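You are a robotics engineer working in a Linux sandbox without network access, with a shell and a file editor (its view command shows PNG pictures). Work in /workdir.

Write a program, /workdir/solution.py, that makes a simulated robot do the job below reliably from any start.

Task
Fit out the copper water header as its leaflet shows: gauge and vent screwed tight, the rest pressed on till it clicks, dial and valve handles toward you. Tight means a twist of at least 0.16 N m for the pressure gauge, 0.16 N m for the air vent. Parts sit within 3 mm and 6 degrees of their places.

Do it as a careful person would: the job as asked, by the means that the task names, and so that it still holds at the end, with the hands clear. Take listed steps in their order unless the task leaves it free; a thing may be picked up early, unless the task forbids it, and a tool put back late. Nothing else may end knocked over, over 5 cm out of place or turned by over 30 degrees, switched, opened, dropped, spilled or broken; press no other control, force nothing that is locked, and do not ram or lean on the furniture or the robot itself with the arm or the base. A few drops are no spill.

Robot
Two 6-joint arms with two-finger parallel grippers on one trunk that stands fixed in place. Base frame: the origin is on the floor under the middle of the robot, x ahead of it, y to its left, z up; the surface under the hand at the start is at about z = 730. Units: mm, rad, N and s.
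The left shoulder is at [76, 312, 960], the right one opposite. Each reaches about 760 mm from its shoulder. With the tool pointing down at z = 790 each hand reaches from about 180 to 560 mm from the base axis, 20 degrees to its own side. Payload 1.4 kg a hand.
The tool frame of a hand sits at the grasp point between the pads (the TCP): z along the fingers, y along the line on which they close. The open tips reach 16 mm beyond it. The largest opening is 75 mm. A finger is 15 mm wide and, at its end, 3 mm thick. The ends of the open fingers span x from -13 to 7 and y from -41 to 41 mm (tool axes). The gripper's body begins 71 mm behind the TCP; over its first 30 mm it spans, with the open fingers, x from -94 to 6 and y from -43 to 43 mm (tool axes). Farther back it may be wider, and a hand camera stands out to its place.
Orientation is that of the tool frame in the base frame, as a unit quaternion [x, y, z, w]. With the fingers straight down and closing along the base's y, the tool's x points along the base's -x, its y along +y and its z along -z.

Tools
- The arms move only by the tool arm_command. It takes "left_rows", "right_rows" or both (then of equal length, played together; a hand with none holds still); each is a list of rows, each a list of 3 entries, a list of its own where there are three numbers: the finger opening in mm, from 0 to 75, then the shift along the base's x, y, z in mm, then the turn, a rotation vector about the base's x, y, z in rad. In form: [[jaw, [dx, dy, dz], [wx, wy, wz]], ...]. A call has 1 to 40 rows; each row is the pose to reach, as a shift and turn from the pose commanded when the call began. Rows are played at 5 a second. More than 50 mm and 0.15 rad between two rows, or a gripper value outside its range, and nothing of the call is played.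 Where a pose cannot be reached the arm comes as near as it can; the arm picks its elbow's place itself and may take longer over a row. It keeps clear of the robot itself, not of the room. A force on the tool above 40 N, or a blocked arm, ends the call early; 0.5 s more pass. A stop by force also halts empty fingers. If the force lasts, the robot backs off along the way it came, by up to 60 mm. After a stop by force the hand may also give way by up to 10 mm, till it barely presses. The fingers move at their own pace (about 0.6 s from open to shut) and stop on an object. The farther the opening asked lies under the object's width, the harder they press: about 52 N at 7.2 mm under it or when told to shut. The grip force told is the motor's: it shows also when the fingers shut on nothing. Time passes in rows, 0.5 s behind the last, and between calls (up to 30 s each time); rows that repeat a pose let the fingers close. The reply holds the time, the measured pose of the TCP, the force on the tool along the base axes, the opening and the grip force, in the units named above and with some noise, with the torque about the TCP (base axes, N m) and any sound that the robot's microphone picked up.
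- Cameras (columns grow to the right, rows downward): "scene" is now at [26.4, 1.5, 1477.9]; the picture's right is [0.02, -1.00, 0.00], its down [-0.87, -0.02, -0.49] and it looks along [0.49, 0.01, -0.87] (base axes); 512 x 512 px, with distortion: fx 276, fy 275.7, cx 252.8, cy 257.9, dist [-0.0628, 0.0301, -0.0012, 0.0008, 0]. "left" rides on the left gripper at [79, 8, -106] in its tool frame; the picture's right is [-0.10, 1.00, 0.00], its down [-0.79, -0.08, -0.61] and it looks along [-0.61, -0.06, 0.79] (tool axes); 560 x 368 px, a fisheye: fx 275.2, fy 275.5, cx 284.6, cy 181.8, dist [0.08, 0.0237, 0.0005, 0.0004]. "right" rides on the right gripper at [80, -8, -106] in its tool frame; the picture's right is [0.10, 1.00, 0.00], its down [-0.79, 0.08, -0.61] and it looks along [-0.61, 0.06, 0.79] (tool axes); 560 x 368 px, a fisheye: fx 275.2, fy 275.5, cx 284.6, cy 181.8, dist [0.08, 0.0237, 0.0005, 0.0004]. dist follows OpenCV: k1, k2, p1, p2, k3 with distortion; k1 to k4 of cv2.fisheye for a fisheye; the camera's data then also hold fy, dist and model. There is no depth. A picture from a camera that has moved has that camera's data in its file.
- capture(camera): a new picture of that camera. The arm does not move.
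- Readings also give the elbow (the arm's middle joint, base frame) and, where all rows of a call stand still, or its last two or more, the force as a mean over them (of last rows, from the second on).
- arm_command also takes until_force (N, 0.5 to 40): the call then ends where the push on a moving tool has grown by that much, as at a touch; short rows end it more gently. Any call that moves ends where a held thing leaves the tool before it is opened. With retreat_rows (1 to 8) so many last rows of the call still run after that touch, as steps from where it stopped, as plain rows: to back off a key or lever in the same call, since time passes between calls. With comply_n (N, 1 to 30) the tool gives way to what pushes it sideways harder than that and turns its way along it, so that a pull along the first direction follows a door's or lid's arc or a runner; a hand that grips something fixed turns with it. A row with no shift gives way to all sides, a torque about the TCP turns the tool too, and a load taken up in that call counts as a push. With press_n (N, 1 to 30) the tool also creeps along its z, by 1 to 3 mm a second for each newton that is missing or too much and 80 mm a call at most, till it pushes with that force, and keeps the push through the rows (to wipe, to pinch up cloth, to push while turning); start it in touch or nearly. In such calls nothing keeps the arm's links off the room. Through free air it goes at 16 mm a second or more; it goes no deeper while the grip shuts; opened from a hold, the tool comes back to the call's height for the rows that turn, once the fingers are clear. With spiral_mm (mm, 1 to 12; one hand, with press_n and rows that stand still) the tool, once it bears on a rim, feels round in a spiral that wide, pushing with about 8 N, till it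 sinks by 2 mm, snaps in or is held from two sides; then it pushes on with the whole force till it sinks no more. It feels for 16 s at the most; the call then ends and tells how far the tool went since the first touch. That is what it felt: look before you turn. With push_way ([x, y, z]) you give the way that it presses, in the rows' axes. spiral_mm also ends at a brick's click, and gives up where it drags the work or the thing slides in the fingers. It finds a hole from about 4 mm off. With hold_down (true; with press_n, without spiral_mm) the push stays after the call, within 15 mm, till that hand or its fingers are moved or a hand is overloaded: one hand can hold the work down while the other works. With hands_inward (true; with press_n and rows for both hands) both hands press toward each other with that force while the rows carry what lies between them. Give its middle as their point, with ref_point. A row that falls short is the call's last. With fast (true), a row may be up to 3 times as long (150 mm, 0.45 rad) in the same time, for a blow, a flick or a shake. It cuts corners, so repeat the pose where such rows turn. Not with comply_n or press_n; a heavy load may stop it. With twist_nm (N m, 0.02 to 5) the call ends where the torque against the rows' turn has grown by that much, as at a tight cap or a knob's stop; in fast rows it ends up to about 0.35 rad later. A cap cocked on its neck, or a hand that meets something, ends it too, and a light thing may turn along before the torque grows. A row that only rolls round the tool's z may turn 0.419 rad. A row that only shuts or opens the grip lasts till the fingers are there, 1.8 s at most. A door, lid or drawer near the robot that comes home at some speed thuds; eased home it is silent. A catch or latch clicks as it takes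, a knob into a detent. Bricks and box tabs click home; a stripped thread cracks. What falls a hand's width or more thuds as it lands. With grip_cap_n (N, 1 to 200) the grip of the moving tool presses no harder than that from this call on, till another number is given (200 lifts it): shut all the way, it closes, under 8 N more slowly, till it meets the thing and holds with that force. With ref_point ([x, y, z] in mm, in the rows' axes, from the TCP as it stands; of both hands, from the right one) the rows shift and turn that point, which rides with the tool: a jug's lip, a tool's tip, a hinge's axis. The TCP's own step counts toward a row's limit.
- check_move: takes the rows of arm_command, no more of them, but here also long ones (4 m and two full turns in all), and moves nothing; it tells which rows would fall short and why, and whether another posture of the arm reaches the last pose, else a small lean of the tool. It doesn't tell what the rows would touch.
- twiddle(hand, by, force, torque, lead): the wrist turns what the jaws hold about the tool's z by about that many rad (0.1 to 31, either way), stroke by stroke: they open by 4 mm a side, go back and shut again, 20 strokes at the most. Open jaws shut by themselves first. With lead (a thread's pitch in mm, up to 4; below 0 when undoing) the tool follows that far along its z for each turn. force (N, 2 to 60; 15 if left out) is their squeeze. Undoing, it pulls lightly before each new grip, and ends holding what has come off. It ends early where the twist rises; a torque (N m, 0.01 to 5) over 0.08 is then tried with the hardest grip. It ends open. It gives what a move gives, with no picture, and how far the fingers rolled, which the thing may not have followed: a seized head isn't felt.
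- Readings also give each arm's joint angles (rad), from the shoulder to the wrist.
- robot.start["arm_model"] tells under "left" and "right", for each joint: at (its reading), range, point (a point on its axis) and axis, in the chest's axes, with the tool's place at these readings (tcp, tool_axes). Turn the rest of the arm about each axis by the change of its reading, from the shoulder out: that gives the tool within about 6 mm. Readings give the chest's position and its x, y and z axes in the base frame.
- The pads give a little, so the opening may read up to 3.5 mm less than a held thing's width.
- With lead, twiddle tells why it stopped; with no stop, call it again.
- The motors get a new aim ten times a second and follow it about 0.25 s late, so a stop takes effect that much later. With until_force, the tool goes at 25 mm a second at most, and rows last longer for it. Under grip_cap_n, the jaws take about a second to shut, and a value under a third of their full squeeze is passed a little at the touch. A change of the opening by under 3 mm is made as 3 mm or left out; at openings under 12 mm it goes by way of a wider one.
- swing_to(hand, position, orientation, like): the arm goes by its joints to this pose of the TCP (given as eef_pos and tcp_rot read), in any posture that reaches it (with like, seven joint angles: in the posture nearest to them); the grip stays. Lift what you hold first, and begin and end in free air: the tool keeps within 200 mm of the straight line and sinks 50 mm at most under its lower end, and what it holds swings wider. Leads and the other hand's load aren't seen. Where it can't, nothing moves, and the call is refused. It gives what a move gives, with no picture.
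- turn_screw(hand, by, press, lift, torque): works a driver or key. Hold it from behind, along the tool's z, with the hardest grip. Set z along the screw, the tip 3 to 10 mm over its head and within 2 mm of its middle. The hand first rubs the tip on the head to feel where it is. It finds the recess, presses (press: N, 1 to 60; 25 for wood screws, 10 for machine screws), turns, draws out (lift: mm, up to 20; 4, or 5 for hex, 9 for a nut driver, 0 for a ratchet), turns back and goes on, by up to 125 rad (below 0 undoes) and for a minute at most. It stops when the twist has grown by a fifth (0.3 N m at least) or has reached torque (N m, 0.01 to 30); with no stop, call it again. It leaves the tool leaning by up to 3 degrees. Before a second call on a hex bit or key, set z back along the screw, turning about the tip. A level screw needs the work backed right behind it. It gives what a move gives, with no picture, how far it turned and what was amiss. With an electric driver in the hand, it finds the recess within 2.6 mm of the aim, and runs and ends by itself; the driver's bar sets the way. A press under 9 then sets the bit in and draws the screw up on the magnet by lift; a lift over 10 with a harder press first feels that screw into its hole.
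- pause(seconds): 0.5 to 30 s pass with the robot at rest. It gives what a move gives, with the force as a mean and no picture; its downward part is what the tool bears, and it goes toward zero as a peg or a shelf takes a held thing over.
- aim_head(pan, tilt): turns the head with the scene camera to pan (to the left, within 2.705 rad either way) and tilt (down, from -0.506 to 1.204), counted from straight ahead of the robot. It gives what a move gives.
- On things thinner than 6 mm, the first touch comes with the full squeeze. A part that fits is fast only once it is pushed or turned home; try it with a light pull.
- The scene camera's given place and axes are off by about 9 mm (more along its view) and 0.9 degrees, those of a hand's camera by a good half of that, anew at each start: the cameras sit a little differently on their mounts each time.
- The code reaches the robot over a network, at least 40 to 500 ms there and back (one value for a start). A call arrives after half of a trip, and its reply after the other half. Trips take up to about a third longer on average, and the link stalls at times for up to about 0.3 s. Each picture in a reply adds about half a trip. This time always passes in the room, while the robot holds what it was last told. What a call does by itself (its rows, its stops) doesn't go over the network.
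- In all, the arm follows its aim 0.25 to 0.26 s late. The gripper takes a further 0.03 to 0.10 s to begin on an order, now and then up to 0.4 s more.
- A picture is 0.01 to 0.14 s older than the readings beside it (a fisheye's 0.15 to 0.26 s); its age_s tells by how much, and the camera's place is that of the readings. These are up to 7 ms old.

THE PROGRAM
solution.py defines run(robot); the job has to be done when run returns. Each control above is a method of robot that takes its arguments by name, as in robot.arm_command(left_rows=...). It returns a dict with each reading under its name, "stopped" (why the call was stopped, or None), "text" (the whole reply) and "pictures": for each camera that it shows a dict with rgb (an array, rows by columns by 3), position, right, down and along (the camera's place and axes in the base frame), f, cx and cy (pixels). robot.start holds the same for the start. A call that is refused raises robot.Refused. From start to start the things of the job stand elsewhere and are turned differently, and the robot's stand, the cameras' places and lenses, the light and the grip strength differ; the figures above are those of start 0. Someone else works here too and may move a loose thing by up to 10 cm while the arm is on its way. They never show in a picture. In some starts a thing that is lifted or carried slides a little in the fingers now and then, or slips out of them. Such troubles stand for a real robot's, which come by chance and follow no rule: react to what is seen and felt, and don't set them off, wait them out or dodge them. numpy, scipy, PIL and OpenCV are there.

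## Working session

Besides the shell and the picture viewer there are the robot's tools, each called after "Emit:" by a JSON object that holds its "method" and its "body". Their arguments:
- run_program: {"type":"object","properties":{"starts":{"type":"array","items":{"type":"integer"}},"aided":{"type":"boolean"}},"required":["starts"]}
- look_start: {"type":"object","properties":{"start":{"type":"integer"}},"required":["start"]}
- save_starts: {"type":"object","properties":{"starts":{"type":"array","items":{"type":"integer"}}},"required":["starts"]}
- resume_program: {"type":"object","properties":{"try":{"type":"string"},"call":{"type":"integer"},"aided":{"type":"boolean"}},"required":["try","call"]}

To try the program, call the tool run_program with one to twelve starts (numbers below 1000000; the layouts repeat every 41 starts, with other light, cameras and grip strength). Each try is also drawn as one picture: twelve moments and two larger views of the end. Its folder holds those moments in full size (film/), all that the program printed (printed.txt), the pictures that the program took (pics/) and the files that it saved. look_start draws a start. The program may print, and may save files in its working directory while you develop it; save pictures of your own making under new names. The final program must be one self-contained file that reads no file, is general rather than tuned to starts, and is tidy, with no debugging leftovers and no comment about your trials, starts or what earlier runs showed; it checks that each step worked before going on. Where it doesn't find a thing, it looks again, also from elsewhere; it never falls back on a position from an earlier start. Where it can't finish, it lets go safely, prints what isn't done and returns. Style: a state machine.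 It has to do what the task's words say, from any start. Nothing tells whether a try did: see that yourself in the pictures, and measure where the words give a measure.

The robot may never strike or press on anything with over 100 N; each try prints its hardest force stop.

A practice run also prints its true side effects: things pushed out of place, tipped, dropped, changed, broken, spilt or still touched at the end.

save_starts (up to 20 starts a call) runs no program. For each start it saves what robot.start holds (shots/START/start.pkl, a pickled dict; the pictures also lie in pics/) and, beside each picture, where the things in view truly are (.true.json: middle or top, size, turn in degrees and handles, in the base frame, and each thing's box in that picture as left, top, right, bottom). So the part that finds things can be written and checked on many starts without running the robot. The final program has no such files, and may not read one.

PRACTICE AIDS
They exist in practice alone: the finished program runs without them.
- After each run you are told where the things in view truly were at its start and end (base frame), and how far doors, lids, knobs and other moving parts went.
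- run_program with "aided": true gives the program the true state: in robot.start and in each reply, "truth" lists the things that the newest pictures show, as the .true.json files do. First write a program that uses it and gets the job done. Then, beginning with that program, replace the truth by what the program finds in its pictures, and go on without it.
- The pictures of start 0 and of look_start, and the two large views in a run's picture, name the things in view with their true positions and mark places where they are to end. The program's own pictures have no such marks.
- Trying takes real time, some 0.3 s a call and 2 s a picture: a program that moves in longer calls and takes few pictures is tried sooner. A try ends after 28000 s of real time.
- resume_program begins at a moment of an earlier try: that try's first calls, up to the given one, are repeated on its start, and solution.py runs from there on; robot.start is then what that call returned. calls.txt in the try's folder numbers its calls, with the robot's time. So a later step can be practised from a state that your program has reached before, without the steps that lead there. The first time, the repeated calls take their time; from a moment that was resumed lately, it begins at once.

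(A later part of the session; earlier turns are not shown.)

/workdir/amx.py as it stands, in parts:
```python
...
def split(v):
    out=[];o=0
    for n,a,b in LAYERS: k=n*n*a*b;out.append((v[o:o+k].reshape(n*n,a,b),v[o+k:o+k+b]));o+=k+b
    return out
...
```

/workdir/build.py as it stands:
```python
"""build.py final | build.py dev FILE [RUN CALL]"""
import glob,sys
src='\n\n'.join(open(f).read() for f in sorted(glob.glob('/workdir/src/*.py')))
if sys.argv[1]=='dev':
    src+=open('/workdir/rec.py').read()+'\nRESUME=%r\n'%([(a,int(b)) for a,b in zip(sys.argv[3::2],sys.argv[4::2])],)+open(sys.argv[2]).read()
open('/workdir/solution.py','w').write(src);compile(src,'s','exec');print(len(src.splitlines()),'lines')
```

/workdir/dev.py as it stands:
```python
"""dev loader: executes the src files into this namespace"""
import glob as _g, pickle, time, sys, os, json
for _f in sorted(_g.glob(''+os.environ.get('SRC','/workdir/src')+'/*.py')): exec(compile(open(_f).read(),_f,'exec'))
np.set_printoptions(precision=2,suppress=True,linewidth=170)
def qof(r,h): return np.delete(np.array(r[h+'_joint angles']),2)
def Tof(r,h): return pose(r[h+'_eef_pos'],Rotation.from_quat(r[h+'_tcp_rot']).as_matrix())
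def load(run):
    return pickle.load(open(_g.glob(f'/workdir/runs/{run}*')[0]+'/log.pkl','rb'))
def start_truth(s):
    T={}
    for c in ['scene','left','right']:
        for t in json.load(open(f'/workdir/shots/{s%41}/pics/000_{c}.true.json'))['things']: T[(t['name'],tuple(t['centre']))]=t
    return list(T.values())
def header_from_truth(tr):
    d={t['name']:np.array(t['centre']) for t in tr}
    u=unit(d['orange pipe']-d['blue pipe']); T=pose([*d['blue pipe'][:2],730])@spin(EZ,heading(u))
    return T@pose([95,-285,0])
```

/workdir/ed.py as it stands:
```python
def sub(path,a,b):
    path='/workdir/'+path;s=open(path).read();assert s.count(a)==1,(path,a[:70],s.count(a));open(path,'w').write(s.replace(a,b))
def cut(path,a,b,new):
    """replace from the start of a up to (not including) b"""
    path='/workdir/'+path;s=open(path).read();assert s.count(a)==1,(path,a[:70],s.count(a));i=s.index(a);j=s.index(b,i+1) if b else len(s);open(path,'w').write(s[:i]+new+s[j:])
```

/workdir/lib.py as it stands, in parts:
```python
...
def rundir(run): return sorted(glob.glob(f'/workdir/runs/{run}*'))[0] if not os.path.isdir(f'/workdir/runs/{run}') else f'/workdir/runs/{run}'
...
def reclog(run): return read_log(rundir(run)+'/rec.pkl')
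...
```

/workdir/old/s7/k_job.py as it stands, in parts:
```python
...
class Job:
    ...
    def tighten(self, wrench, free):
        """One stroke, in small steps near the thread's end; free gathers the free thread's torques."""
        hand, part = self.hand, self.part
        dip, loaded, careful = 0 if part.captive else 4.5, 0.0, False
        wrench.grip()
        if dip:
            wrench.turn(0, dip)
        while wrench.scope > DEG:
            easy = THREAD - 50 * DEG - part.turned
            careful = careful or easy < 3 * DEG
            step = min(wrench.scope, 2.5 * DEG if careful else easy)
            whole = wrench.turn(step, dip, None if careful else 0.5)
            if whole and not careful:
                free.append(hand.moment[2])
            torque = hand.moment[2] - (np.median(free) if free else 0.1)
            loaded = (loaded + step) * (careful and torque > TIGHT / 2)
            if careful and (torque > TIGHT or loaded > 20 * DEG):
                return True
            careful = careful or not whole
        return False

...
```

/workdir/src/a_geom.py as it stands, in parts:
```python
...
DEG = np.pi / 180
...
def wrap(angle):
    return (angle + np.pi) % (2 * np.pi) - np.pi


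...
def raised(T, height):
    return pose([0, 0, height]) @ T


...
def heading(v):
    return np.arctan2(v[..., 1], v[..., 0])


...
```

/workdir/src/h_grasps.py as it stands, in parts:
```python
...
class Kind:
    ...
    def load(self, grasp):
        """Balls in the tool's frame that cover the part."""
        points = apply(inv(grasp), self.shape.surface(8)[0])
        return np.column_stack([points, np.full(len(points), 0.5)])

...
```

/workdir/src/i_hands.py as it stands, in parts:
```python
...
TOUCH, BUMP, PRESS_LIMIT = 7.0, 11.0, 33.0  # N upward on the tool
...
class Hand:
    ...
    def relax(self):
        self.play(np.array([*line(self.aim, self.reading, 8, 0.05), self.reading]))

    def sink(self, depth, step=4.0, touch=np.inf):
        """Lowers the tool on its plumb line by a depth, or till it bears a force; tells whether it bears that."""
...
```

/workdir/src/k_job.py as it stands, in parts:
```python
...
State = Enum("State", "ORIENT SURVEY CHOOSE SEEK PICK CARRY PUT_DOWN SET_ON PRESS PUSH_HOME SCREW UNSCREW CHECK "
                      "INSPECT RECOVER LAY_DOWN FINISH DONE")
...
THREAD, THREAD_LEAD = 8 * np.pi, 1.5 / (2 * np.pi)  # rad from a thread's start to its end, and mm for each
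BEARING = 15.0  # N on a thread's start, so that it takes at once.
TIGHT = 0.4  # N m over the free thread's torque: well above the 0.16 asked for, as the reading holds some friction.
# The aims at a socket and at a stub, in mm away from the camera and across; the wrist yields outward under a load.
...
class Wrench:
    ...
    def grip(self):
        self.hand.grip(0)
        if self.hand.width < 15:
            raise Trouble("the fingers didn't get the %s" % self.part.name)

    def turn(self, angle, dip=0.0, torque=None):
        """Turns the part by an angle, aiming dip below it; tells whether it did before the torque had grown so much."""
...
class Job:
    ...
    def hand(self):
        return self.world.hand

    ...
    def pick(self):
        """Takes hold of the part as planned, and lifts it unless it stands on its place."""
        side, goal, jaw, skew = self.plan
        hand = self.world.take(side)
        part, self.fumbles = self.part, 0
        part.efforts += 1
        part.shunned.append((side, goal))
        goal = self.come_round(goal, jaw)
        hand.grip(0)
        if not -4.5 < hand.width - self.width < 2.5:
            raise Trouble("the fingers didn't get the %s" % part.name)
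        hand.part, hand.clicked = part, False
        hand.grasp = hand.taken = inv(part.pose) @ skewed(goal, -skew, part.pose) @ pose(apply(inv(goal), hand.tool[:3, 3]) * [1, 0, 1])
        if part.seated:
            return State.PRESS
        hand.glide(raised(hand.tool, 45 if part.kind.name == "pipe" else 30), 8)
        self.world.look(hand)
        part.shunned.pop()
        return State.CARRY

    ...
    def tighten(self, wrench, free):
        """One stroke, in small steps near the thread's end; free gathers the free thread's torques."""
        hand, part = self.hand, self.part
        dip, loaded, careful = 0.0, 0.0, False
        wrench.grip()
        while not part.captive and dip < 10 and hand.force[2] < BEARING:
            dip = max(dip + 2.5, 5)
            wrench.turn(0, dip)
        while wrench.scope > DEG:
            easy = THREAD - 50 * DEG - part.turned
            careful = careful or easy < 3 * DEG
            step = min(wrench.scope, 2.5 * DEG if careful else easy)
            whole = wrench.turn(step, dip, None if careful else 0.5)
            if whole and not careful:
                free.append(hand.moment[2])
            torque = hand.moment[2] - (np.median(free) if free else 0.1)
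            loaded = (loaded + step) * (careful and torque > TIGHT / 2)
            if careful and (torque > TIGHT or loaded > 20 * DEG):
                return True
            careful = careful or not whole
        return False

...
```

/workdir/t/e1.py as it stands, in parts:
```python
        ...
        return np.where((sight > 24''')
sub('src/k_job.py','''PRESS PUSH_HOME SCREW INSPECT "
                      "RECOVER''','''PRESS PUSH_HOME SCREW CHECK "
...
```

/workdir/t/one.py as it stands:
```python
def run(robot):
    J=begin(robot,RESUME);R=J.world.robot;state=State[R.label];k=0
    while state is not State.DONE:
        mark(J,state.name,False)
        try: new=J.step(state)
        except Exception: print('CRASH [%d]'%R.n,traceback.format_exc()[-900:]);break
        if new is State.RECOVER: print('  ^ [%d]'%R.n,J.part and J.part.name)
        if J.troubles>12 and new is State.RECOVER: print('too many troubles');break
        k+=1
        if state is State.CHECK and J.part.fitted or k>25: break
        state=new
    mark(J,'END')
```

Emit:
{"method": "resume_program", "body": {"try": "049_start256", "call": 95, "aided": true}}

```text
start 256: the program ran to its end; ended at 915 s after 331 calls; force stops 0; side effects: none; picture: runs/050_start256/film.png
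truly, at the start (base frame, mm): red valve middle [404.0, -38.0, 742.0], turned -9.0 degrees; red pipe middle [465.0, 215.0, 781.0], turned 90.0 degrees; blue valve middle [276.0, -10.0, 741.0], turned 144.0 degrees; blue pipe middle [365.0, 215.0, 781.0], turned 90.0 degrees; white valve middle [374.0, -137.0, 741.0], turned -19.0 degrees; white pipe middle [415.0, 215.0, 781.0], turned 90.0 degrees; orange valve middle [522.0, 31.0, 741.0], turned 8.0 degrees; orange pipe middle [515.0, 215.0, 781.0], turned 90.0 degrees; stop cap middle [282.0, -84.0, 745.0], turned -78.0 degrees; stop cap middle [320.0, -254.0, 745.0], turned -57.0 degrees; pressure gauge middle [526.0, -56.0, 741.0], turned -173.0 degrees; air vent middle [428.0, -306.0, 757.0], turned 130.0 degrees; clear cover middle [320.0, 507.0, 746.0], turned -90.0 degrees; thumb nut middle [355.0, 335.0, 737.0], turned 90.0 degrees; turntable base middle [435.0, 507.0, 758.0], turned -90.0 degrees; thumb nut middle [425.0, 335.0, 737.0], turned 90.0 degrees
truly, at the end (base frame, mm): red valve middle [404.0, -38.0, 742.0], turned -9.0 degrees; red pipe middle [465.0, 215.0, 781.0], turned 90.0 degrees; blue valve middle [276.0, -10.0, 741.0], turned 144.0 degrees; blue pipe middle [365.0, 215.0, 781.0], turned 90.0 degrees; white valve middle [374.0, -137.0, 741.0], turned -19.0 degrees; white pipe middle [415.0, 215.0, 781.0], turned 90.0 degrees; orange valve middle [522.0, 31.0, 741.0], turned 8.0 degrees; orange pipe middle [515.0, 215.0, 781.0], turned 90.0 degrees; stop cap middle [282.0, -84.0, 745.0], turned -78.0 degrees; stop cap middle [320.0, -254.0, 745.0], turned -57.0 degrees; pressure gauge middle [460.0, 120.0, 823.0], turned -92.0 degrees; air vent middle [428.0, -306.0, 757.0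], turned 130.0 degrees; red crank middle [535.0, 327.0, 745.0], turned -90.0 degrees; thumb nut middle [425.0, 335.0, 737.0], turned 90.0 degrees; thumb nut middle [355.0, 335.0, 737.0], turned 90.0 degrees; leaflet middle [734.0, -118.0, 863.0], turned -86.0 degrees
resume ('049_start256', 95) 257.6
[95] CHOOSE t=258 real=4 cpu=4 pics=0
[95] SCREW t=258 real=4 cpu=4 pics=0
[209] CHECK t=477 real=252 cpu=11 pics=11
[209] CHOOSE t=477 real=252 cpu=11 pics=11
[209] UNSCREW t=477 real=252 cpu=11 pics=11
[292] CHOOSE t=662 real=450 cpu=19 pics=22
[292] PICK t=662 real=450 cpu=19 pics=22
[300] CARRY t=674 real=465 cpu=21 pics=25
[302] SET_ON t=678 real=472 cpu=22 pics=26
[317] CHOOSE t=701 real=505 cpu=25 pics=29
[317] SCREW t=701 real=505 cpu=25 pics=29
[426] CHECK t=914 real=752 cpu=32 pics=40
[426] END t=914 real=752 cpu=32 pics=40
```

Emit:
{"method": "resume_program", "body": {"try": "049_start281", "call": 85, "aided": true}}

```text
start 281: the program ran to its end; ended at 929 s after 338 calls; force stops 0; side effects: none; picture: runs/051_start281/film.png
truly, at the start (base frame, mm): red valve middle [306.0, 127.0, 741.0], turned 21.0 degrees; red pipe middle [465.0, 315.0, 781.0], turned 90.0 degrees; blue valve middle [524.0, -68.0, 741.0], turned -9.0 degrees; blue pipe middle [365.0, 315.0, 781.0], turned 90.0 degrees; white valve middle [576.0, 102.0, 741.0], turned -24.0 degrees; white pipe middle [415.0, 315.0, 781.0], turned 90.0 degrees; orange valve middle [333.0, -158.0, 741.0], turned 7.0 degrees; orange pipe middle [515.0, 315.0, 781.0], turned 90.0 degrees; stop cap middle [262.0, -67.0, 745.0], turned -111.0 degrees; stop cap middle [347.0, -87.0, 745.0], turned -68.0 degrees; pressure gauge middle [359.0, -11.0, 741.0], turned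 -9.0 degrees; air vent middle [589.0, -53.0, 746.0], turned 26.0 degrees; thumb nut middle [355.0, 435.0, 737.0], turned 90.0 degrees; thumb nut middle [425.0, 435.0, 737.0], turned 90.0 degrees; red crank middle [535.0, 428.0, 745.0], turned -90.0 degrees
truly, at the end (base frame, mm): red valve middle [306.0, 126.0, 741.0], turned 21.0 degrees; red pipe middle [465.0, 315.0, 781.0], turned 90.0 degrees; blue valve middle [524.0, -68.0, 741.0], turned -9.0 degrees; blue pipe middle [365.0, 315.0, 781.0], turned 90.0 degrees; white valve middle [576.0, 102.0, 741.0], turned -24.0 degrees; white pipe middle [415.0, 315.0, 781.0], turned 90.0 degrees; orange valve middle [333.0, -158.0, 741.0], turned 7.0 degrees; orange pipe middle [515.0, 315.0, 781.0], turned 90.0 degrees; stop cap middle [262.0, -67.0, 745.0], turned -111.0 degrees; stop cap middle [347.0, -87.0, 745.0], turned -68.0 degrees; pressure gauge middle [460.0, 220.0, 823.0], turned -90.0 degrees; air vent middle [589.0, -53.0, 746.0], turned 26.0 degrees; thumb nut middle [425.0, 435.0, 737.0], turned 90.0 degrees; red crank middle [535.0, 428.0, 745.0], turned -90.0 degrees; thumb nut middle [355.0, 435.0, 737.0], turned 90.0 degrees; green gear middle [570.0, 545.0, 760.0], turned -50.0 degrees
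resume ('049_start281', 85) 214.1
[85] CHOOSE t=214 real=4 cpu=4 pics=0
[85] SCREW t=214 real=4 cpu=4 pics=0
[202] CHECK t=458 real=247 cpu=12 pics=11
[202] CHOOSE t=458 real=247 cpu=12 pics=11
[202] UNSCREW t=458 real=247 cpu=12 pics=11
[284] CHOOSE t=653 real=447 cpu=20 pics=22
[284] PICK t=653 real=448 cpu=21 pics=22
[292] CARRY t=666 real=464 cpu=23 pics=25
[294] SET_ON t=670 real=470 cpu=23 pics=26
[314] CHOOSE t=701 real=513 cpu=26 pics=31
[314] SCREW t=701 real=513 cpu=26 pics=31
[423] CHECK t=928 real=791 cpu=34 pics=42
[423] END t=928 real=791 cpu=34 pics=42
```

Emit:
{"method": "resume_program", "body": {"try": "045_start155", "call": 81, "aided": true}}

```text
start 155: the program ran to its end; ended at 951 s after 344 calls; force stops 0; side effects: none; picture: runs/052_start155/film.png
truly, at the start (base frame, mm): red valve middle [631.0, 190.0, 741.0], turned -155.0 degrees; red pipe middle [515.0, 315.0, 781.0], turned 90.0 degrees; blue valve middle [390.0, 368.0, 741.0], turned -2.0 degrees; blue pipe middle [415.0, 315.0, 781.0], turned 90.0 degrees; white valve middle [649.0, -121.0, 741.0], turned -35.0 degrees; white pipe middle [465.0, 315.0, 781.0], turned 90.0 degrees; orange valve middle [463.0, -78.0, 762.0], turned 14.0 degrees; orange pipe middle [565.0, 315.0, 781.0], turned 90.0 degrees; stop cap middle [640.0, 268.0, 745.0], turned -138.0 degrees; stop cap middle [589.0, 10.0, 745.0], turned -133.0 degrees; pressure gauge middle [316.0, 28.0, 741.0], turned -172.0 degrees; air vent middle [453.0, -202.0, 746.0], turned -45.0 degrees; clear cover middle [370.0, 608.0, 746.0], turned -90.0 degrees; thumb nut middle [405.0, 435.0, 737.0], turned 90.0 degrees; thumb nut middle [475.0, 435.0, 737.0], turned 90.0 degrees;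 turntable base middle [485.0, 608.0, 758.0], turned -90.0 degrees
truly, at the end (base frame, mm): red valve middle [631.0, 190.0, 741.0], turned -155.0 degrees; red pipe middle [515.0, 315.0, 781.0], turned 90.0 degrees; blue valve middle [390.0, 368.0, 741.0], turned -2.0 degrees; blue pipe middle [415.0, 315.0, 781.0], turned 90.0 degrees; white valve middle [649.0, -121.0, 741.0], turned -35.0 degrees; white pipe middle [465.0, 315.0, 781.0], turned 90.0 degrees; orange valve middle [463.0, -78.0, 762.0], turned 14.0 degrees; orange pipe middle [565.0, 315.0, 781.0], turned 90.0 degrees; stop cap middle [640.0, 268.0, 745.0], turned -138.0 degrees; stop cap middle [589.0, 10.0, 745.0], turned -133.0 degrees; pressure gauge middle [510.0, 220.0, 823.0], turned -90.0 degrees; air vent middle [453.0, -202.0, 746.0], turned -45.0 degrees; red crank middle [585.0, 428.0, 745.0], turned -90.0 degrees; thumb nut middle [475.0, 435.0, 737.0], turned 90.0 degrees; thumb nut middle [405.0, 435.0, 737.0], turned 90.0 degrees; green gear middle [620.0, 545.0, 760.0], turned -50.0 degrees
resume ('045_start155', 81) 212.1
[81] CHOOSE t=212 real=6 cpu=7 pics=0
[81] SCREW t=212 real=6 cpu=7 pics=0
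[199] CHECK t=462 real=373 cpu=15 pics=11
[199] CHOOSE t=462 real=373 cpu=15 pics=11
[199] UNSCREW t=462 real=373 cpu=15 pics=11
[286] CHOOSE t=667 real=693 cpu=23 pics=22
[286] PICK t=667 real=694 cpu=23 pics=22
[294] CARRY t=683 real=718 cpu=26 pics=25
[296] SET_ON t=687 real=728 cpu=27 pics=26
[313] CHOOSE t=716 real=783 cpu=30 pics=30
[313] SCREW t=716 real=783 cpu=30 pics=30
[425] CHECK t=951 real=1134 cpu=38 pics=41
[425] END t=951 real=1134 cpu=38 pics=41
```

```bash
cd /workdir; ./py t/gz.py 050_start256 051_start281 052_start155; cat > t/gs.py <<'EOF'
"""gs.py RUN... : how the gauge was set in, and where its thread ended"""
from lib import *
for run in sys.argv[1:]:
    try: L=reclog(run)
    except Exception as ex: continue
    st=int(rundir(run).split('start')[1]);H=header_from_truth(start_truth(st));calls=[];y0=None;info=''
    for e in L:
        if 'mark' in e: state=e['mark'];cur=e['job']['part']
        if e.get('call')=='capture': truth=e['reply'].get('truth') or []
        if e.get('call')=='arm_command':
            a=e['args'];s='left' if 'left_rows' in a else 'right';r=e['reply'];rows=a[s+'_rows']
            calls.append((len(rows),r[s+'_eef_pos'][2],r[s+'_force'][2],r[s+'_grip_width'],r.get('heard')))
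        if 'view' in e and cur and cur[1]==0:
            t=[t for t in truth if 'gauge' in t['name']]
            if not t: continue
            t=t[0];tw=round(wrap(heading(H[:3,0])-np.pi/2-t['yaw']*DEG)/DEG,1)
            if e.get('caller')=='start_thread': info='F '+' '.join('%5.1f'%c[2] for c in calls[-4:])+' z '+' '.join('%5.1f'%c[1] for c in calls[-4:])+' w %.0f true z %.0f tilt %.0f tw %.0f'%(calls[-1][3],t['centre'][2],t['tilt'],tw)
            if e.get('caller')=='let_go' and state=='SET_ON': info+=' | let go z %.0f tilt %.0f tw %.0f'%(t['centre'][2],t['tilt'],tw)
            if e.get('caller')=='let_go' and state=='SCREW': print(run,'%4d'%e['n'],'LATE' if tw>8 else '    ',info)
EOF
./py t/gs.py $(ls runs | grep -E "^0(4[5-9]|5)")
```

```text
050_start256 209 None -> 14.0 | dz -0.0 0° z 849.3 F 0.3 | dz -4.8 1° z 848.9 F 8.0 | dz -2.5 0° z 848.0 F 11.1 w 46.9
050_start256 426 1.0 -> 2.0 | dz 0.0 0° z 847.8 F 0.1 | dz -3.8 1° z 847.0 F 8.0 | dz -2.4 0° z 846.6 F 10.6 w 46.9
051_start281 202 None -> 14.0 | dz 0.0 0° z 851.5 F 0.5 | dz -5.3 1° z 850.6 F 7.8 | dz -2.5 0° z 850.1 F 12.5 w 46.8
051_start281 423 0.0 -> 0.0 | dz 0.0 0° z 851.6 F 0.5 | dz -4.6 0° z 850.9 F 8.5 | dz -2.5 0° z 850.2 F 11.1 w 46.8
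052_start155 199 None -> 14.0 | dz 0.0 0° z 850.8 F 0.4 | dz -4.8 1° z 849.8 F 3.1 | dz -2.5 0° z 849.5 F 8.7 w 46.9
052_start155 425 -1.0 -> 0.0 | dz 0.0 0° z 849.9 F 3.5 | dz -4.4 0° z 849.0 F 7.9 | dz -2.5 0° z 848.2 F 12.0 w 46.9
045_start125  282      F  -0.2  -0.1   4.7   4.5 z 854.0 852.5 848.8 848.8 w 47 true z 828 tilt 0 tw 0 | let go z 828 tilt 0 tw 0
045_start126  274      F   0.5  -0.3   0.5   0.7 z 858.2 854.9 851.9 851.5 w 21 true z 828 tilt 0 tw 0 | let go z 828 tilt 0 tw 0
045_start137  377      F   0.4  -0.1   3.5   3.4 z 853.1 849.2 846.8 846.9 w 47 true z 828 tilt 0 tw 0 | let go z 828 tilt 0 tw 0
045_start138  213 LATE F   0.5  -0.8  -0.7   1.4 z 860.4 856.2 853.9 853.7 w 47 true z 828 tilt 0 tw 0 | let go z 828 tilt 0 tw 0
045_start138  448 LATE F  -0.7  -0.6   0.7   2.1 z 863.2 858.8 855.9 855.8 w 22 true z 828 tilt 0 tw 1 | let go z 828 tilt 0 tw 1
045_start138  694      F  -0.4  -0.1  -1.0   0.4 z 862.9 859.4 855.2 856.0 w 22 true z 828 tilt 0 tw 2 | let go z 828 tilt 0 tw 2
045_start146  954 LATE F  -0.2  -0.8  -1.3  -0.3 z 861.5 858.0 853.2 853.6 w 21 true z 828 tilt 0 tw 0 | let go z 828 tilt 0 tw 0
045_start146 1174      F  -0.7   0.1  -0.4  -0.1 z 857.8 854.9 851.1 851.2 w 21 true z 828 tilt 0 tw 0 | let go z 828 tilt 0 tw 0
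045_start148  200      F  -0.1  -0.1   5.9   7.3 z 849.2 845.8 845.4 845.6 w 47 true z 828 tilt 0 tw 0 | let go z 828 tilt 0 tw 1
045_start149  241      F   0.3  -1.2   0.4   0.9 z 857.0 854.2 851.1 849.9 w 21 true z 828 tilt 0 tw 0 | let go z 828 tilt 0 tw 0
045_start155  197 LATE F   0.2  -0.1   1.6   1.2 z 856.5 853.2 849.7 849.6 w 21 true z 828 tilt 0 tw -1 | let go z 828 tilt 0 tw -1
045_start155  430 LATE F  -0.2  -0.2   0.8   0.7 z 855.3 852.2 849.3 847.6 w 47 true z 828 tilt 0 tw 0 | let go z 828 tilt 0 tw 0
045_start155  658 LATE F  -1.1  -1.1   1.5  -0.6 z 857.0 854.2 852.2 850.9 w 21 true z 829 tilt 0 tw 1 | let go z 828 tilt 0 tw 1
045_start155  887      F  -0.1   0.8  -1.0   1.4 z 857.6 853.8 848.9 848.8 w 21 true z 828 tilt 0 tw 1 | let go z 828 tilt 0 tw 2
045_start161  255      F  -0.8   0.2  -0.6   4.6 z 860.6 857.3 853.4 853.4 w 47 true z 828 tilt 0 tw 0 | let go z 828 tilt 0 tw 0
048_start251  198      F  -0.3   0.0   1.7   1.8 z 855.6 853.1 849.4 849.5 w 21 true z 828 tilt 0 tw 0 | let go z 828 tilt 0 tw 0
048_start253  217      F  -0.7   0.2   0.2   1.8 z 851.9 849.3 846.2 846.5 w 21 true z 828 tilt 0 tw -1 | let go z 828 tilt 0 tw -1
048_start254  182      F  -0.5   0.0   1.0   2.8 z 854.1 851.5 847.9 847.9 w 21 true z 828 tilt 0 tw 0 | let go z 828 tilt 0 tw 0
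048_start255  208      F  -0.3  -0.4   3.4   1.8 z 857.1 854.4 851.2 851.8 w 47 true z 828 tilt 0 tw 1 | let go z 828 tilt 0 tw 1
048_start257  188      F   0.4   0.6   8.4  12.1 z 855.6 851.7 850.4 850.2 w 21 true z 828 tilt 0 tw 0 | let go z 828 tilt 0 tw -1
048_start258  194      F  -0.3   0.1   1.3   3.5 z 854.8 852.0 848.3 848.5 w 47 true z 828 tilt 0 tw 0 | let go z 828 tilt 0 tw 0
048_start259  182      F   0.1  -1.1  -0.5   0.7 z 851.4 848.8 844.8 844.2 w 47 true z 828 tilt 0 tw 0 | let go z 828 tilt 0 tw 0
048_start262  189 LATE F  -0.3   0.9   0.1   0.0 z 856.8 853.5 849.1 849.6 w 21 true z 828 tilt 0 tw 0 | let go z 828 tilt 0 tw 0
048_start262  405      F  -0.2   0.3   2.5   2.9 z 855.6 851.8 849.0 848.9 w 21 true z 828 tilt 0 tw 0 | let go z 828 tilt 0 tw 0
048_start263  196 LATE F  -1.3  -0.1  -0.8   0.8 z 857.6 855.2 852.8 851.7 w 21 true z 828 tilt 0 tw -1 | let go z 828 tilt 0 tw -1
048_start263  439      F  -0.1  -0.2   2.7   3.4 z 856.0 852.4 850.1 850.3 w 21 true z 828 tilt 0 tw 0 | let go z 828 tilt 0 tw 0
048_start265  200      F  -0.6   0.1   2.6   4.7 z 845.3 842.6 840.1 840.2 w 47 true z 828 tilt 0 tw 0 | let go z 828 tilt 0 tw 0
048_start268  178      F  -0.6  -3.3   4.3   5.2 z 851.3 846.9 846.2 846.1 w 47 true z 828 tilt 0 tw 0 | let go z 828 tilt 0 tw 0
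048_start270  254      F  -1.3  -0.1  -0.9   2.9 z 852.7 848.7 845.2 845.1 w 47 true z 828 tilt 0 tw 0 | let go z 828 tilt 0 tw 1
049_start247  501      F   0.3   0.0   0.1   1.2 z 852.0 848.4 845.3 845.0 w 47 true z 828 tilt 0 tw 0 | let go z 828 tilt 0 tw 0
049_start256  209 LATE F  -1.1   0.0  -2.2   3.8 z 851.1 849.1 844.1 844.2 w 47 true z 828 tilt 0 tw 0 | let go z 828 tilt 0 tw 0
049_start256  470 LATE F  -0.7   0.4   0.0  -0.6 z 854.3 852.0 848.4 846.9 w 21 true z 829 tilt 0 tw 1 | let go z 828 tilt 0 tw 1
049_start256  690      F   0.5   0.3   1.1   4.6 z 852.6 849.4 845.9 845.9 w 21 true z 828 tilt 0 tw 1 | let go z 828 tilt 0 tw 1
049_start267  159      F   0.5  -0.4   3.5   4.1 z 857.2 853.9 851.3 851.4 w 47 true z 828 tilt 0 tw 0 | let go z 828 tilt 0 tw 0
049_start273  234      F  -0.6  -0.3   0.3   4.6 z 856.5 853.3 849.3 849.9 w 47 true z 828 tilt 0 tw 0 | let go z 828 tilt 0 tw 0
049_start274  202      F   0.4   0.9   1.1   2.2 z 856.6 853.1 850.3 850.7 w 47 true z 828 tilt 0 tw 0 | let go z 828 tilt 0 tw -1
049_start276  704      F   0.7   0.7   2.1   4.8 z 852.9 849.7 846.6 846.5 w 21 true z 828 tilt 0 tw 0 | let go z 828 tilt 0 tw 0
049_start279  238      F  -0.2   0.2   3.0   6.6 z 848.6 845.7 844.3 844.3 w 47 true z 828 tilt 0 tw 0 | let go z 828 tilt 0 tw 0
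049_start280  190      F  -0.8  -0.7   0.1   1.0 z 863.0 860.3 857.3 857.2 w 21 true z 828 tilt 0 tw 1 | let go z 828 tilt 0 tw 1
049_start281  200 LATE F  -0.7  -1.2   0.6  -1.1 z 858.4 855.8 853.2 851.6 w 21 true z 829 tilt 0 tw 0 | let go z 828 tilt 0 tw 0
049_start281  435      F  -1.1  -2.3   0.7   2.1 z 856.7 853.6 850.4 850.1 w 21 true z 828 tilt 0 tw 0 | let go z 828 tilt 0 tw 0
049_start282  192      F  -0.4   0.7   1.1   3.7 z 858.7 854.6 852.2 852.1 w 21 true z 828 tilt 0 tw 0 | let go z 828 tilt 0 tw 0
049_start283  187      F   0.8   0.4   2.8   3.2 z 855.9 852.0 849.6 849.6 w 47 true z 828 tilt 0 tw 0 | let go z 828 tilt 0 tw 0
049_start285  207      F  -0.5   0.3  -0.4   0.3 z 857.4 853.8 850.4 849.4 w 21 true z 828 tilt 0 tw -1 | let go z 828 tilt 0 tw -1
050_start256  209 LATE 
050_start256  426      F  -0.8  -0.3   1.2   0.4 z 852.7 850.2 847.6 845.5 w 21 true z 828 tilt 0 tw 1 | let go z 828 tilt 0 tw 1
051_start281  202 LATE 
051_start281  423      F  -2.0  -0.6   0.6   4.1 z 855.2 852.3 849.3 849.1 w 47 true z 828 tilt 0 tw 0 | let go z 828 tilt 0 tw 0
052_start155  199 LATE 
052_start155  425      F   0.7   0.3  -1.7   2.3 z 853.6 851.6 847.7 848.0 w 47 true z 828 tilt 0 tw -1 | let go z 828 tilt 0 tw -1
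```

```bash
cd /workdir; cat > /tmp/e.py <<'EOF'
from ed import *
sub('src/k_job.py','''        dip, loaded, careful = 0.0, 0.0, False
        wrench.grip()
        while not part.captive and dip < 10 and hand.force[2] < BEARING:
            dip = max(dip + 2.5, 5)
            wrench.turn(0, dip)
''','''        dip, loaded, careful = 0 if part.captive else 4.5, 0.0, False
        wrench.grip()
        if dip:
            wrench.turn(0, dip)
''')
sub('src/k_job.py','''BEARING = 15.0  # N on a thread's start, so that it takes at once.
''','')
sub('src/k_job.py','''            return State.PRESS
        hand.relax()
        part.pose = raised(self.goal, THREAD''','''            return State.PRESS
        hand.sink(12, 2.4, BUMP)  # Without a push the thread takes late, and the dial would end askew.
        hand.relax()
        part.pose = raised(self.goal, THREAD''')
EOF
PYTHONPATH=. ./py /tmp/e.py; ./py build.py dev t/one.py 049_start256 81 049_start281 61 045_start155 56 048_start263 61; for p in "049_start256 81" "049_start281 61" "045_start155 56" "048_start263 61"; do set -- $p; sed -n ${2}p runs/$1/calls.txt; done; ls -la /tmp/ih_all.pkl; cat lab2g.txt; ps aux | grep -E "lab2|ih.py|train2" | grep -v grep; cat train2.py | head -60
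```

```text
3909 lines
81 236.1 s capture
61 175.1 s capture
56 168.8 s capture
61 151.5 s capture
-rw-r--r-- 1 agent agent 1933126 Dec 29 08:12 /tmp/ih_all.pkl
049_start247 174 of 206 bad 0 223s
049_start256 209 of 272 bad 0 253s
049_start267 167 of 189 bad 0 147s
 skip 33 0.54 0.73
049_start273 162 of 188 bad 1 142s
049_start274 172 of 192 bad 0 150s
049_start276 212 of 301 bad 0 204s
049_start279 196 of 222 bad 0 196s
049_start280 158 of 184 bad 0 142s
049_start281 187 of 229 bad 0 173s
049_start282 167 of 190 bad 0 139s
049_start283 162 of 189 bad 0 174s
049_start285 158 of 182 bad 0 147s
"""train2.py MINUTES LR PROCS [init.pkl] out.pkl ; HOLD=a,b holds runs out"""
from amx import *
import cv2,glob,os,sys,time,pickle,multiprocessing as mp
cv2.setNumThreads(0)
OTHER,WOOD,PAPER,ROBOT,COPPER,BRASS,BLACK,RED,BLUE,WHITE,BORE=range(11)
SETS=[[i] for i in range(11)]+[[COPPER],[WHITE],[OTHER,WOOD],[OTHER,PAPER],list(range(11)),[OTHER,WOOD,PAPER],[OTHER,ROBOT],[OTHER,WOOD,PAPER,ROBOT],[OTHER,WOOD,PAPER,BRASS,RED,BLUE,WHITE,BLACK,BORE]]
SET=np.zeros((20,11),f32)
for i,s in enumerate(SETS): SET[i,s]=1
C=192;E=lambda k,d:float(os.environ.get(k,d))
CW=np.array([.07,.05,.05,.07,.10,.15,.16,.06,.06,.18,.05,.01,.005]);CW/=CW.sum()
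FT=np.array([[.5,.5,.5,-7],[3,-3,0,-.5],[0,2,-2,-.5]],f32)
KIT=np.array([i if ROBOT<=i<13 else 0 for i in range(256)],np.uint8);KER=np.ones((5,5),np.uint8)
BORDER=np.zeros((C,C),f32);BORDER[5:-5,5:-5]=1/C**2;NOISE=np.random.default_rng(0).standard_normal((2*C,2*C,3),f32);NOISE[:C]=(NOISE[:C]+NOISE[:C,:,:1])*.7
def spots(m,rng):
    m=m[::3,::3];cnt=np.bincount(m.ravel(),minlength=13);return {c:(cnt[c]**.25,3*np.argwhere(m==c)[rng.integers(cnt[c],size=8)]) for c in range(13) if cnt[c]>1}
def cut(D,q):
    q=np.clip(q-C//2,-8,np.array(D.shape[:2])-C+8);lo=np.maximum(-q,0);hi=np.maximum(q+C-D.shape[:2],0)
    return cv2.copyMakeBorder(D[q[0]+lo[0]:q[0]+C,q[1]+lo[1]:q[1]+C],lo[0],hi[0],lo[1],hi[1],cv2.BORDER_REPLICATE)
def field(rng,n): return cv2.resize(rng.standard_normal((n,n),f32),(C,C),interpolation=cv2.INTER_CUBIC)
GAINED=[[WHITE,12],[WHITE,12],[BLACK],[BRASS],[OTHER,13,14,17],[WOOD,13],[ROBOT],[COPPER,11,RED,BLUE],[PAPER]]
def augment(d,rng):
    r=rng.random(12);g=rng.normal(size=12)
    if r[0]<.25: d=cv2.transpose(d)
    if r[1]<.2: d=cv2.flip(d,0)
    if r[2]<.5: d=cv2.flip(d,1)
    ch=cv2.split(d);rgb=cv2.merge(ch[:3])
    if r[3]<.1: return rgb.astype(f32),ch[3:]
    lut=110*(np.arange(256)[:,None]/110)**np.exp(g[0]*.12)*np.exp(g[1]*.25+g[2]*.05*np.array([1,0,-1.3])+g[3:6]*.025)+g[6]*2
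    x=cv2.LUT(rgb,lut.astype(f32)[None]);s=np.exp(g[7]*.11);x=cv2.transform(x,(s*np.eye(3)+(1-s)/3).astype(f32));gain=None
    if r[4]<.35:
        t=np.zeros(256,f32);t[GAINED[rng.integers(len(GAINED))]]=np.exp(g[8]*.25)-1;b=cv2.LUT(ch[4],t);gain=cv2.GaussianBlur(b+(cv2.LUT(ch[3],t)-b)*(ch[5]*f32(1/255)),(0,0),.7)+1
    if r[5]<.35:
        m=np.clip((field(rng,rng.integers(3,8))+f32(g[9]*.5))*f32(np.exp(rng.uniform(-.5,2.5))),0,1)*f32(-rng.uniform(.15,.65))+1;gain=m if gain is None else gain*m
    if gain is not None: x=x*cv2.merge([gain]*3)
    if r[6]<.3: x=cv2.GaussianBlur(x,(0,0),rng.uniform(.4,.95))
    elif r[6]<.4: a=rng.uniform(.2,.7);x=cv2.addWeighted(x,1+a,cv2.GaussianBlur(x,(0,0),1),-a,0)
    if r[7]<.45: i,j=rng.integers(C,size=2);x=cv2.scaleAdd(NOISE[i:i+C,j:j+C],rng.uniform(.7,5),x)
    return np.clip(x,0,255),ch[3:]
def weights(lab): kit=cv2.LUT(lab[0],KIT);return BORDER*(1+2*(cv2.dilate(kit,KER)!=cv2.erode(kit,KER)).view(np.uint8)+(kit>ROBOT))
FR=np.arange(256)/255;ENT=(-FR*np.log(FR+1e-9)-(1-FR)*np.log(1-FR+1e-9)).astype(f32);T6=(np.arange(256)*64).astype(u16)
def feed(N,x,lab):
    n=C//2;x=bf(cv2.transform(cv2.log(x+f32(10)),FT)).reshape(n,2,n,6).view('V12')[...,0];t=N.x.img[...,:12].view('V12');t[...,0]=x[:,0];t[...,1]=x[:,1]
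    w=weights(lab);a=w*(lab[2]*f32(1/255))
    for dst,src,dt in((N.sets,np.left_shift(cv2.merge(lab[:2]),6,dtype=u16),'u8'),(N.wts,cv2.merge([a,w-a]),'V16')):
        dst=dst.base_rows if hasattr(dst,'base_rows') else np.lib.stride_tricks.as_strided(dst,(n,2,n,4),dst.strides[:3]+dst.strides[4:]).view(dt)[...,0];src=src.reshape(n,2,n,4).view(dt)[...,0];dst[:,0]=src[:,0];dst[:,1]=src[:,1]
    N.forward();return w
def lossmap(N,w,lab): return -(N.wts*np.log(N.prob+1e-12)).sum(-1).reshape(C,C)-w*ENT[lab[2]]
def valset(files,n=500):
    rng=np.random.default_rng(1);out=[]
    for f in rng.choice(files,n):
        D=np.load(f);S=spots(D[...,3],rng);cs=list(S);p=CW[cs]*[S[c][0] for c in cs];out.append(cut(D,S[rng.choice(cs,p=p/p.sum())][1][0]+rng.integers(-60,61,2)))
    return out
def report(maps,V):
    t=sum(np.bincount(np.minimum(d[...,3],13).ravel(),m.ravel(),14) for m,d in zip(maps,V))/len(V);return '%.4f ['%t.sum()+' '.join('%.0f'%(1e4*a) for a in t)+']'
def validate(N,v,V):
    N.load(v);return report((lossmap(N,feed(N,d[...,:3].astype(f32),l:=cv2.split(d)[3:]),l) for d in V),V)
def ortho(G):
    X=G.T if G.shape[0]>G.shape[1] else G;X=X/(np.linalg.norm(X)+1e-12);A=X@X.T;Q=I=np.eye(len(A),dtype=f32)
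    for _ in range(5): P=3.4445*I+A@(2.0315*A-4.775*I);Q=P@Q;A=P@A@P
    X=Q@X;return X.T if G.shape[0]>G.shape[1] else X
```

```bash
cd /workdir; sed -n 60,130p train2.py; ls -d */; du -sh data* 2>/dev/null; free -m
```

```text
    X=Q@X;return X.T if G.shape[0]>G.shape[1] else X
def work(rank,shared,minutes,lr,files,held,out):
    rng=np.random.default_rng(rank+int(time.time()));v=np.frombuffer(shared,f32);N=Net(C,SET);P=split(v);m=np.zeros(NP,f32);u=0*m;U=split(u);S=[0*b for W,b in P];t0=last=time.time();n=0;L=[]
    runs=[f.rsplit('_',1)[0] for f in files];cnt={r:runs.count(r) for r in set(runs)};pf=np.cumsum([cnt[r]**-.5*(3 if os.path.getsize(f)>1.5e6 else 1) for r,f in zip(runs,files)])
    def load(): D=np.load(files[np.searchsorted(pf,rng.random()*pf[-1])]);return D,spots(D[...,3],rng)
    V=valset(held) if held and not rank else None;K=96;pool=[load() for _ in range(K)];A=np.array([[p[1].get(c,(0,))[0] for c in range(13)] for p in pool]);B=int(E('B',8));wd=E('WD',.03);t0=time.time()
    while (x:=(time.time()-t0)/60/minutes)<1:
        N.load(v)
        for k in range(B):
            if k%4==0: i=rng.integers(K);pool[i]=load();A[i]=[pool[i][1].get(c,(0,))[0] for c in range(13)]
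            c=np.searchsorted(np.cumsum(CW),rng.random()*.9999);c=c if A[:,c].any() else BRASS;cum=np.cumsum(A[:,c]);D,sp=pool[np.searchsorted(cum,rng.uniform(1e-6,cum[-1]))]
            im,lab=augment(cut(D,sp[c][1][rng.integers(8)]+rng.integers(-66,67,2)),rng);w=feed(N,im,lab);N.backward()
        if n%4==0: L.append(lossmap(N,w,lab).sum())
        g=N.gradient();nrm=np.linalg.norm(g)
        if not np.isfinite(nrm): continue
        n+=1;avg=nrm if n==1 else .98*avg+.02*min(nrm,2*avg);g*=min(1,2*avg/nrm)/avg;m*=.93;m+=g;np.multiply(m,f32(.93),out=u);u+=g;a=lr*min(n/100,1)*min(1,(1-x)/.8+.005)
        for (W,b),(uW,ub),s in zip(P,U,S):
            G=uW.reshape(-1,len(b));W*=f32(1-a*wd);W-=(ortho(G)*f32(a*.2*max(G.shape)**.5)).reshape(W.shape);s+=.01*(ub*ub-s);b-=f32(a*.4)*ub/(np.sqrt(s/(1-.99**n))+1e-10)
        if rank==0 and time.time()-last>max(60,minutes*3): print(n,'%.2f %.4f'%(x,np.mean(L)),validate(N,v,V) if V else '',flush=True);L=[];last=time.time();pickle.dump(v.copy(),open(out,'wb'))
    if V: print(n,'end',validate(N,v,V),'rms',np.round([W.std() for W,b in P],2))
def lists():
    files=sorted(glob.glob('data/*.npy'));H=os.environ.get('HOLD','none').split(',');held=[f for f in files if any(h+'_' in f for h in H)];return sorted(set(files)-set(held)),held
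if __name__=='__main__':
    minutes,lr,procs=float(sys.argv[1]),float(sys.argv[2]),int(sys.argv[3]);out=sys.argv[-1];files,held=lists();shared=mp.RawArray('f',NP);v=np.frombuffer(shared,f32)
    v[:]=pickle.load(open(sys.argv[4],'rb')) if len(sys.argv)>5 else init(np.random.default_rng(0));print(len(files),len(held),flush=True)
    ps=[mp.Process(target=work,args=(r,shared,minutes,lr,files,held,out)) for r in range(procs)]
    for p in ps: p.start()
    for p in ps: p.join()
    pickle.dump(v.copy(),open(out,'wb'))
__pycache__/
data/
old/
pics/
runs/
shots/
src/
start0/
t/
v/
13G	data
               total        used        free      shared  buff/cache   available
Mem:            3984         372         850          13        3021        3612
Swap:              0           0           0
```

```bash
cd /workdir; cat > t/ihs.py <<'EOF'
from lib import *
R=pickle.load(open('/tmp/ih_all.pkl','rb'));print(len(R))
def dist(d): return np.linalg.norm(d[:3])+np.linalg.norm(d[3:])/DEG*.5
def pick(r,m,names):
    V=r['V'];k=max(names,key=lambda k:V[k]['su']) if names else 'narrow'
    return k if V[k]['su']>V['narrow']['su']+m else 'narrow'
for kind in ('gauge','vent','cap','valve','pipe'):
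  print(kind)
  for names in ([],['reach'],['seed-1','seed1'],['reach','seed-1','seed1'],['search'],['reach','seed-1','seed1','search']):
    for m in ((.04,.08,.15) if names else (0,)):
        s=''
        for slip in (0,1):
            rs=[r for r in R if r['kind']==kind and r['slip']==slip and r['vsure']>.3 and r['caller'] not in('straighten','press','start_thread')]
            d=np.array([dist(r['V'][pick(r,m,names)]['d']) for r in rs])
            if slip: s+='  slip n%d med %.1f >2: %.2f >5: %.2f'%(len(d),np.median(d),(d>2).mean(),(d>5).mean())
            else:
                e=np.array([[np.linalg.norm(r['V'][k]['e'][:3])+.5*abs(r['V'][k]['e'][3]) for k in('narrow',pick(r,m,names))] for r in rs if r['V']['narrow']['e'] is not None])
                s+='moved>1.5: %d worse %d better %d'%((d>1.5).sum(),(e[:,1]>e[:,0]+1).sum(),(e[:,1]<e[:,0]-1).sum())
        print('  %-28s %.2f'%(','.join(names),m),s)
EOF
./py t/ihs.py
```

```text
904
gauge
                               0.00 moved>1.5: 0 worse 0 better 0  slip n53 med 6.0 >2: 0.77 >5: 0.57
  reach                        0.04 moved>1.5: 2 worse 0 better 0  slip n53 med 1.3 >2: 0.30 >5: 0.15
  reach                        0.08 moved>1.5: 0 worse 0 better 0  slip n53 med 1.4 >2: 0.40 >5: 0.19
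  reach                        0.15 moved>1.5: 0 worse 0 better 0  slip n53 med 2.1 >2: 0.51 >5: 0.28
  seed-1,seed1                 0.04 moved>1.5: 1 worse 0 better 0  slip n53 med 1.2 >2: 0.32 >5: 0.15
  seed-1,seed1                 0.08 moved>1.5: 0 worse 0 better 0  slip n53 med 1.5 >2: 0.42 >5: 0.21
  seed-1,seed1                 0.15 moved>1.5: 0 worse 0 better 0  slip n53 med 2.1 >2: 0.53 >5: 0.30
  reach,seed-1,seed1           0.04 moved>1.5: 2 worse 0 better 0  slip n53 med 1.2 >2: 0.28 >5: 0.15
  reach,seed-1,seed1           0.08 moved>1.5: 0 worse 0 better 0  slip n53 med 1.4 >2: 0.40 >5: 0.19
  reach,seed-1,seed1           0.15 moved>1.5: 0 worse 0 better 0  slip n53 med 2.1 >2: 0.51 >5: 0.28
  search                       0.04 moved>1.5: 0 worse 0 better 0  slip n53 med 4.0 >2: 0.66 >5: 0.45
  search                       0.08 moved>1.5: 0 worse 0 better 0  slip n53 med 4.0 >2: 0.66 >5: 0.45
  search                       0.15 moved>1.5: 0 worse 0 better 0  slip n53 med 5.2 >2: 0.74 >5: 0.51
  reach,seed-1,seed1,search    0.04 moved>1.5: 2 worse 0 better 0  slip n53 med 1.2 >2: 0.28 >5: 0.15
  reach,seed-1,seed1,search    0.08 moved>1.5: 0 worse 0 better 0  slip n53 med 1.3 >2: 0.40 >5: 0.19
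  reach,seed-1,seed1,search    0.15 moved>1.5: 0 worse 0 better 0  slip n53 med 2.1 >2: 0.51 >5: 0.28
vent
                               0.00 moved>1.5: 0 worse 0 better 0  slip n43 med 3.8 >2: 0.79 >5: 0.33
  reach                        0.04 moved>1.5: 2 worse 0 better 1  slip n43 med 1.0 >2: 0.26 >5: 0.12
  reach                        0.08 moved>1.5: 2 worse 0 better 1  slip n43 med 1.3 >2: 0.35 >5: 0.16
  reach                        0.15 moved>1.5: 1 worse 0 better 1  slip n43 med 2.2 >2: 0.53 >5: 0.16
  seed-1,seed1                 0.04 moved>1.5: 2 worse 0 better 1  slip n43 med 1.1 >2: 0.26 >5: 0.12
  seed-1,seed1                 0.08 moved>1.5: 2 worse 0 better 1  slip n43 med 1.3 >2: 0.35 >5: 0.16
  seed-1,seed1                 0.15 moved>1.5: 1 worse 0 better 1  slip n43 med 2.2 >2: 0.53 >5: 0.16
  reach,seed-1,seed1           0.04 moved>1.5: 2 worse 0 better 1  slip n43 med 1.1 >2: 0.26 >5: 0.12
  reach,seed-1,seed1           0.08 moved>1.5: 2 worse 0 better 1  slip n43 med 1.3 >2: 0.35 >5: 0.16
  reach,seed-1,seed1           0.15 moved>1.5: 1 worse 0 better 1  slip n43 med 2.2 >2: 0.53 >5: 0.16
  search                       0.04 moved>1.5: 2 worse 0 better 1  slip n43 med 1.2 >2: 0.30 >5: 0.09
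  search                       0.08 moved>1.5: 1 worse 0 better 1  slip n43 med 1.5 >2: 0.44 >5: 0.12
  search                       0.15 moved>1.5: 1 worse 0 better 1  slip n43 med 2.3 >2: 0.56 >5: 0.16
  reach,seed-1,seed1,search    0.04 moved>1.5: 2 worse 0 better 1  slip n43 med 1.0 >2: 0.23 >5: 0.09
  reach,seed-1,seed1,search    0.08 moved>1.5: 2 worse 0 better 1  slip n43 med 1.3 >2: 0.35 >5: 0.12
  reach,seed-1,seed1,search    0.15 moved>1.5: 1 worse 0 better 1  slip n43 med 2.2 >2: 0.53 >5: 0.16
cap
                               0.00 moved>1.5: 0 worse 0 better 0  slip n35 med 4.0 >2: 0.91 >5: 0.26
  reach                        0.04 moved>1.5: 1 worse 1 better 0  slip n35 med 3.1 >2: 0.63 >5: 0.17
  reach                        0.08 moved>1.5: 1 worse 1 better 0  slip n35 med 3.7 >2: 0.77 >5: 0.20
  reach                        0.15 moved>1.5: 0 worse 0 better 0  slip n35 med 4.0 >2: 0.89 >5: 0.23
  seed-1,seed1                 0.04 moved>1.5: 1 worse 1 better 0  slip n35 med 3.1 >2: 0.63 >5: 0.17
  seed-1,seed1                 0.08 moved>1.5: 1 worse 1 better 0  slip n35 med 3.6 >2: 0.77 >5: 0.20
  seed-1,seed1                 0.15 moved>1.5: 0 worse 0 better 0  slip n35 med 4.0 >2: 0.89 >5: 0.23
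  reach,seed-1,seed1           0.04 moved>1.5: 1 worse 1 better 0  slip n35 med 3.1 >2: 0.63 >5: 0.17
  reach,seed-1,seed1           0.08 moved>1.5: 1 worse 1 better 0  slip n35 med 3.6 >2: 0.77 >5: 0.20
  reach,seed-1,seed1           0.15 moved>1.5: 0 worse 0 better 0  slip n35 med 4.0 >2: 0.89 >5: 0.23
  search                       0.04 moved>1.5: 1 worse 1 better 0  slip n35 med 3.1 >2: 0.57 >5: 0.14
  search                       0.08 moved>1.5: 1 worse 1 better 0  slip n35 med 3.5 >2: 0.74 >5: 0.17
  search                       0.15 moved>1.5: 0 worse 0 better 0  slip n35 med 4.0 >2: 0.89 >5: 0.23
  reach,seed-1,seed1,search    0.04 moved>1.5: 1 worse 1 better 0  slip n35 med 3.1 >2: 0.57 >5: 0.14
  reach,seed-1,seed1,search    0.08 moved>1.5: 1 worse 1 better 0  slip n35 med 3.5 >2: 0.74 >5: 0.17
  reach,seed-1,seed1,search    0.15 moved>1.5: 0 worse 0 better 0  slip n35 med 4.0 >2: 0.89 >5: 0.23
valve
                               0.00 moved>1.5: 0 worse 0 better 0  slip n151 med 1.9 >2: 0.49 >5: 0.19
  reach                        0.04 moved>1.5: 3 worse 1 better 0  slip n151 med 1.2 >2: 0.23 >5: 0.03
  reach                        0.08 moved>1.5: 1 worse 0 better 0  slip n151 med 1.3 >2: 0.27 >5: 0.05
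  reach                        0.15 moved>1.5: 1 worse 0 better 0  slip n151 med 1.5 >2: 0.35 >5: 0.08
  seed-1,seed1                 0.04 moved>1.5: 6 worse 4 better 0  slip n151 med 1.3 >2: 0.22 >5: 0.04
  seed-1,seed1                 0.08 moved>1.5: 4 worse 3 better 0  slip n151 med 1.4 >2: 0.28 >5: 0.06
  seed-1,seed1                 0.15 moved>1.5: 2 worse 2 better 0  slip n151 med 1.5 >2: 0.36 >5: 0.09
  reach,seed-1,seed1           0.04 moved>1.5: 6 worse 4 better 0  slip n151 med 1.2 >2: 0.21 >5: 0.04
  reach,seed-1,seed1           0.08 moved>1.5: 4 worse 3 better 0  slip n151 med 1.4 >2: 0.27 >5: 0.06
  reach,seed-1,seed1           0.15 moved>1.5: 2 worse 2 better 0  slip n151 med 1.5 >2: 0.36 >5: 0.09
  search                       0.04 moved>1.5: 6 worse 3 better 0  slip n151 med 1.4 >2: 0.30 >5: 0.07
  search                       0.08 moved>1.5: 4 worse 2 better 0  slip n151 med 1.5 >2: 0.34 >5: 0.07
  search                       0.15 moved>1.5: 1 worse 0 better 0  slip n151 med 1.6 >2: 0.40 >5: 0.10
  reach,seed-1,seed1,search    0.04 moved>1.5: 10 worse 6 better 0  slip n151 med 1.3 >2: 0.23 >5: 0.05
  reach,seed-1,seed1,search    0.08 moved>1.5: 6 worse 4 better 0  slip n151 med 1.4 >2: 0.29 >5: 0.07
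  reach,seed-1,seed1,search    0.15 moved>1.5: 3 worse 2 better 0  slip n151 med 1.5 >2: 0.36 >5: 0.08
pipe
                               0.00 moved>1.5: 0 worse 0 better 0  slip n92 med 7.4 >2: 0.96 >5: 0.76
  reach                        0.04 moved>1.5: 7 worse 4 better 1  slip n92 med 1.9 >2: 0.48 >5: 0.25
  reach                        0.08 moved>1.5: 0 worse 0 better 0  slip n92 med 2.4 >2: 0.55 >5: 0.29
  reach                        0.15 moved>1.5: 0 worse 0 better 0  slip n92 med 5.8 >2: 0.79 >5: 0.57
  seed-1,seed1                 0.04 moved>1.5: 8 worse 5 better 1  slip n92 med 1.7 >2: 0.45 >5: 0.23
  seed-1,seed1                 0.08 moved>1.5: 5 worse 4 better 0  slip n92 med 2.2 >2: 0.53 >5: 0.29
  seed-1,seed1                 0.15 moved>1.5: 0 worse 0 better 0  slip n92 med 5.7 >2: 0.78 >5: 0.57
  reach,seed-1,seed1           0.04 moved>1.5: 8 worse 5 better 1  slip n92 med 1.7 >2: 0.43 >5: 0.23
  reach,seed-1,seed1           0.08 moved>1.5: 5 worse 4 better 0  slip n92 med 2.1 >2: 0.52 >5: 0.28
  reach,seed-1,seed1           0.15 moved>1.5: 0 worse 0 better 0  slip n92 med 5.6 >2: 0.78 >5: 0.55
  search                       0.04 moved>1.5: 9 worse 5 better 0  slip n92 med 1.8 >2: 0.48 >5: 0.24
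  search                       0.08 moved>1.5: 5 worse 3 better 0  slip n92 med 2.1 >2: 0.55 >5: 0.30
  search                       0.15 moved>1.5: 0 worse 0 better 0  slip n92 med 5.4 >2: 0.78 >5: 0.53
  reach,seed-1,seed1,search    0.04 moved>1.5: 11 worse 7 better 0  slip n92 med 1.7 >2: 0.41 >5: 0.21
  reach,seed-1,seed1,search    0.08 moved>1.5: 8 worse 5 better 0  slip n92 med 1.8 >2: 0.47 >5: 0.24
  reach,seed-1,seed1,search    0.15 moved>1.5: 0 worse 0 better 0  slip n92 med 5.1 >2: 0.74 >5: 0.50
```

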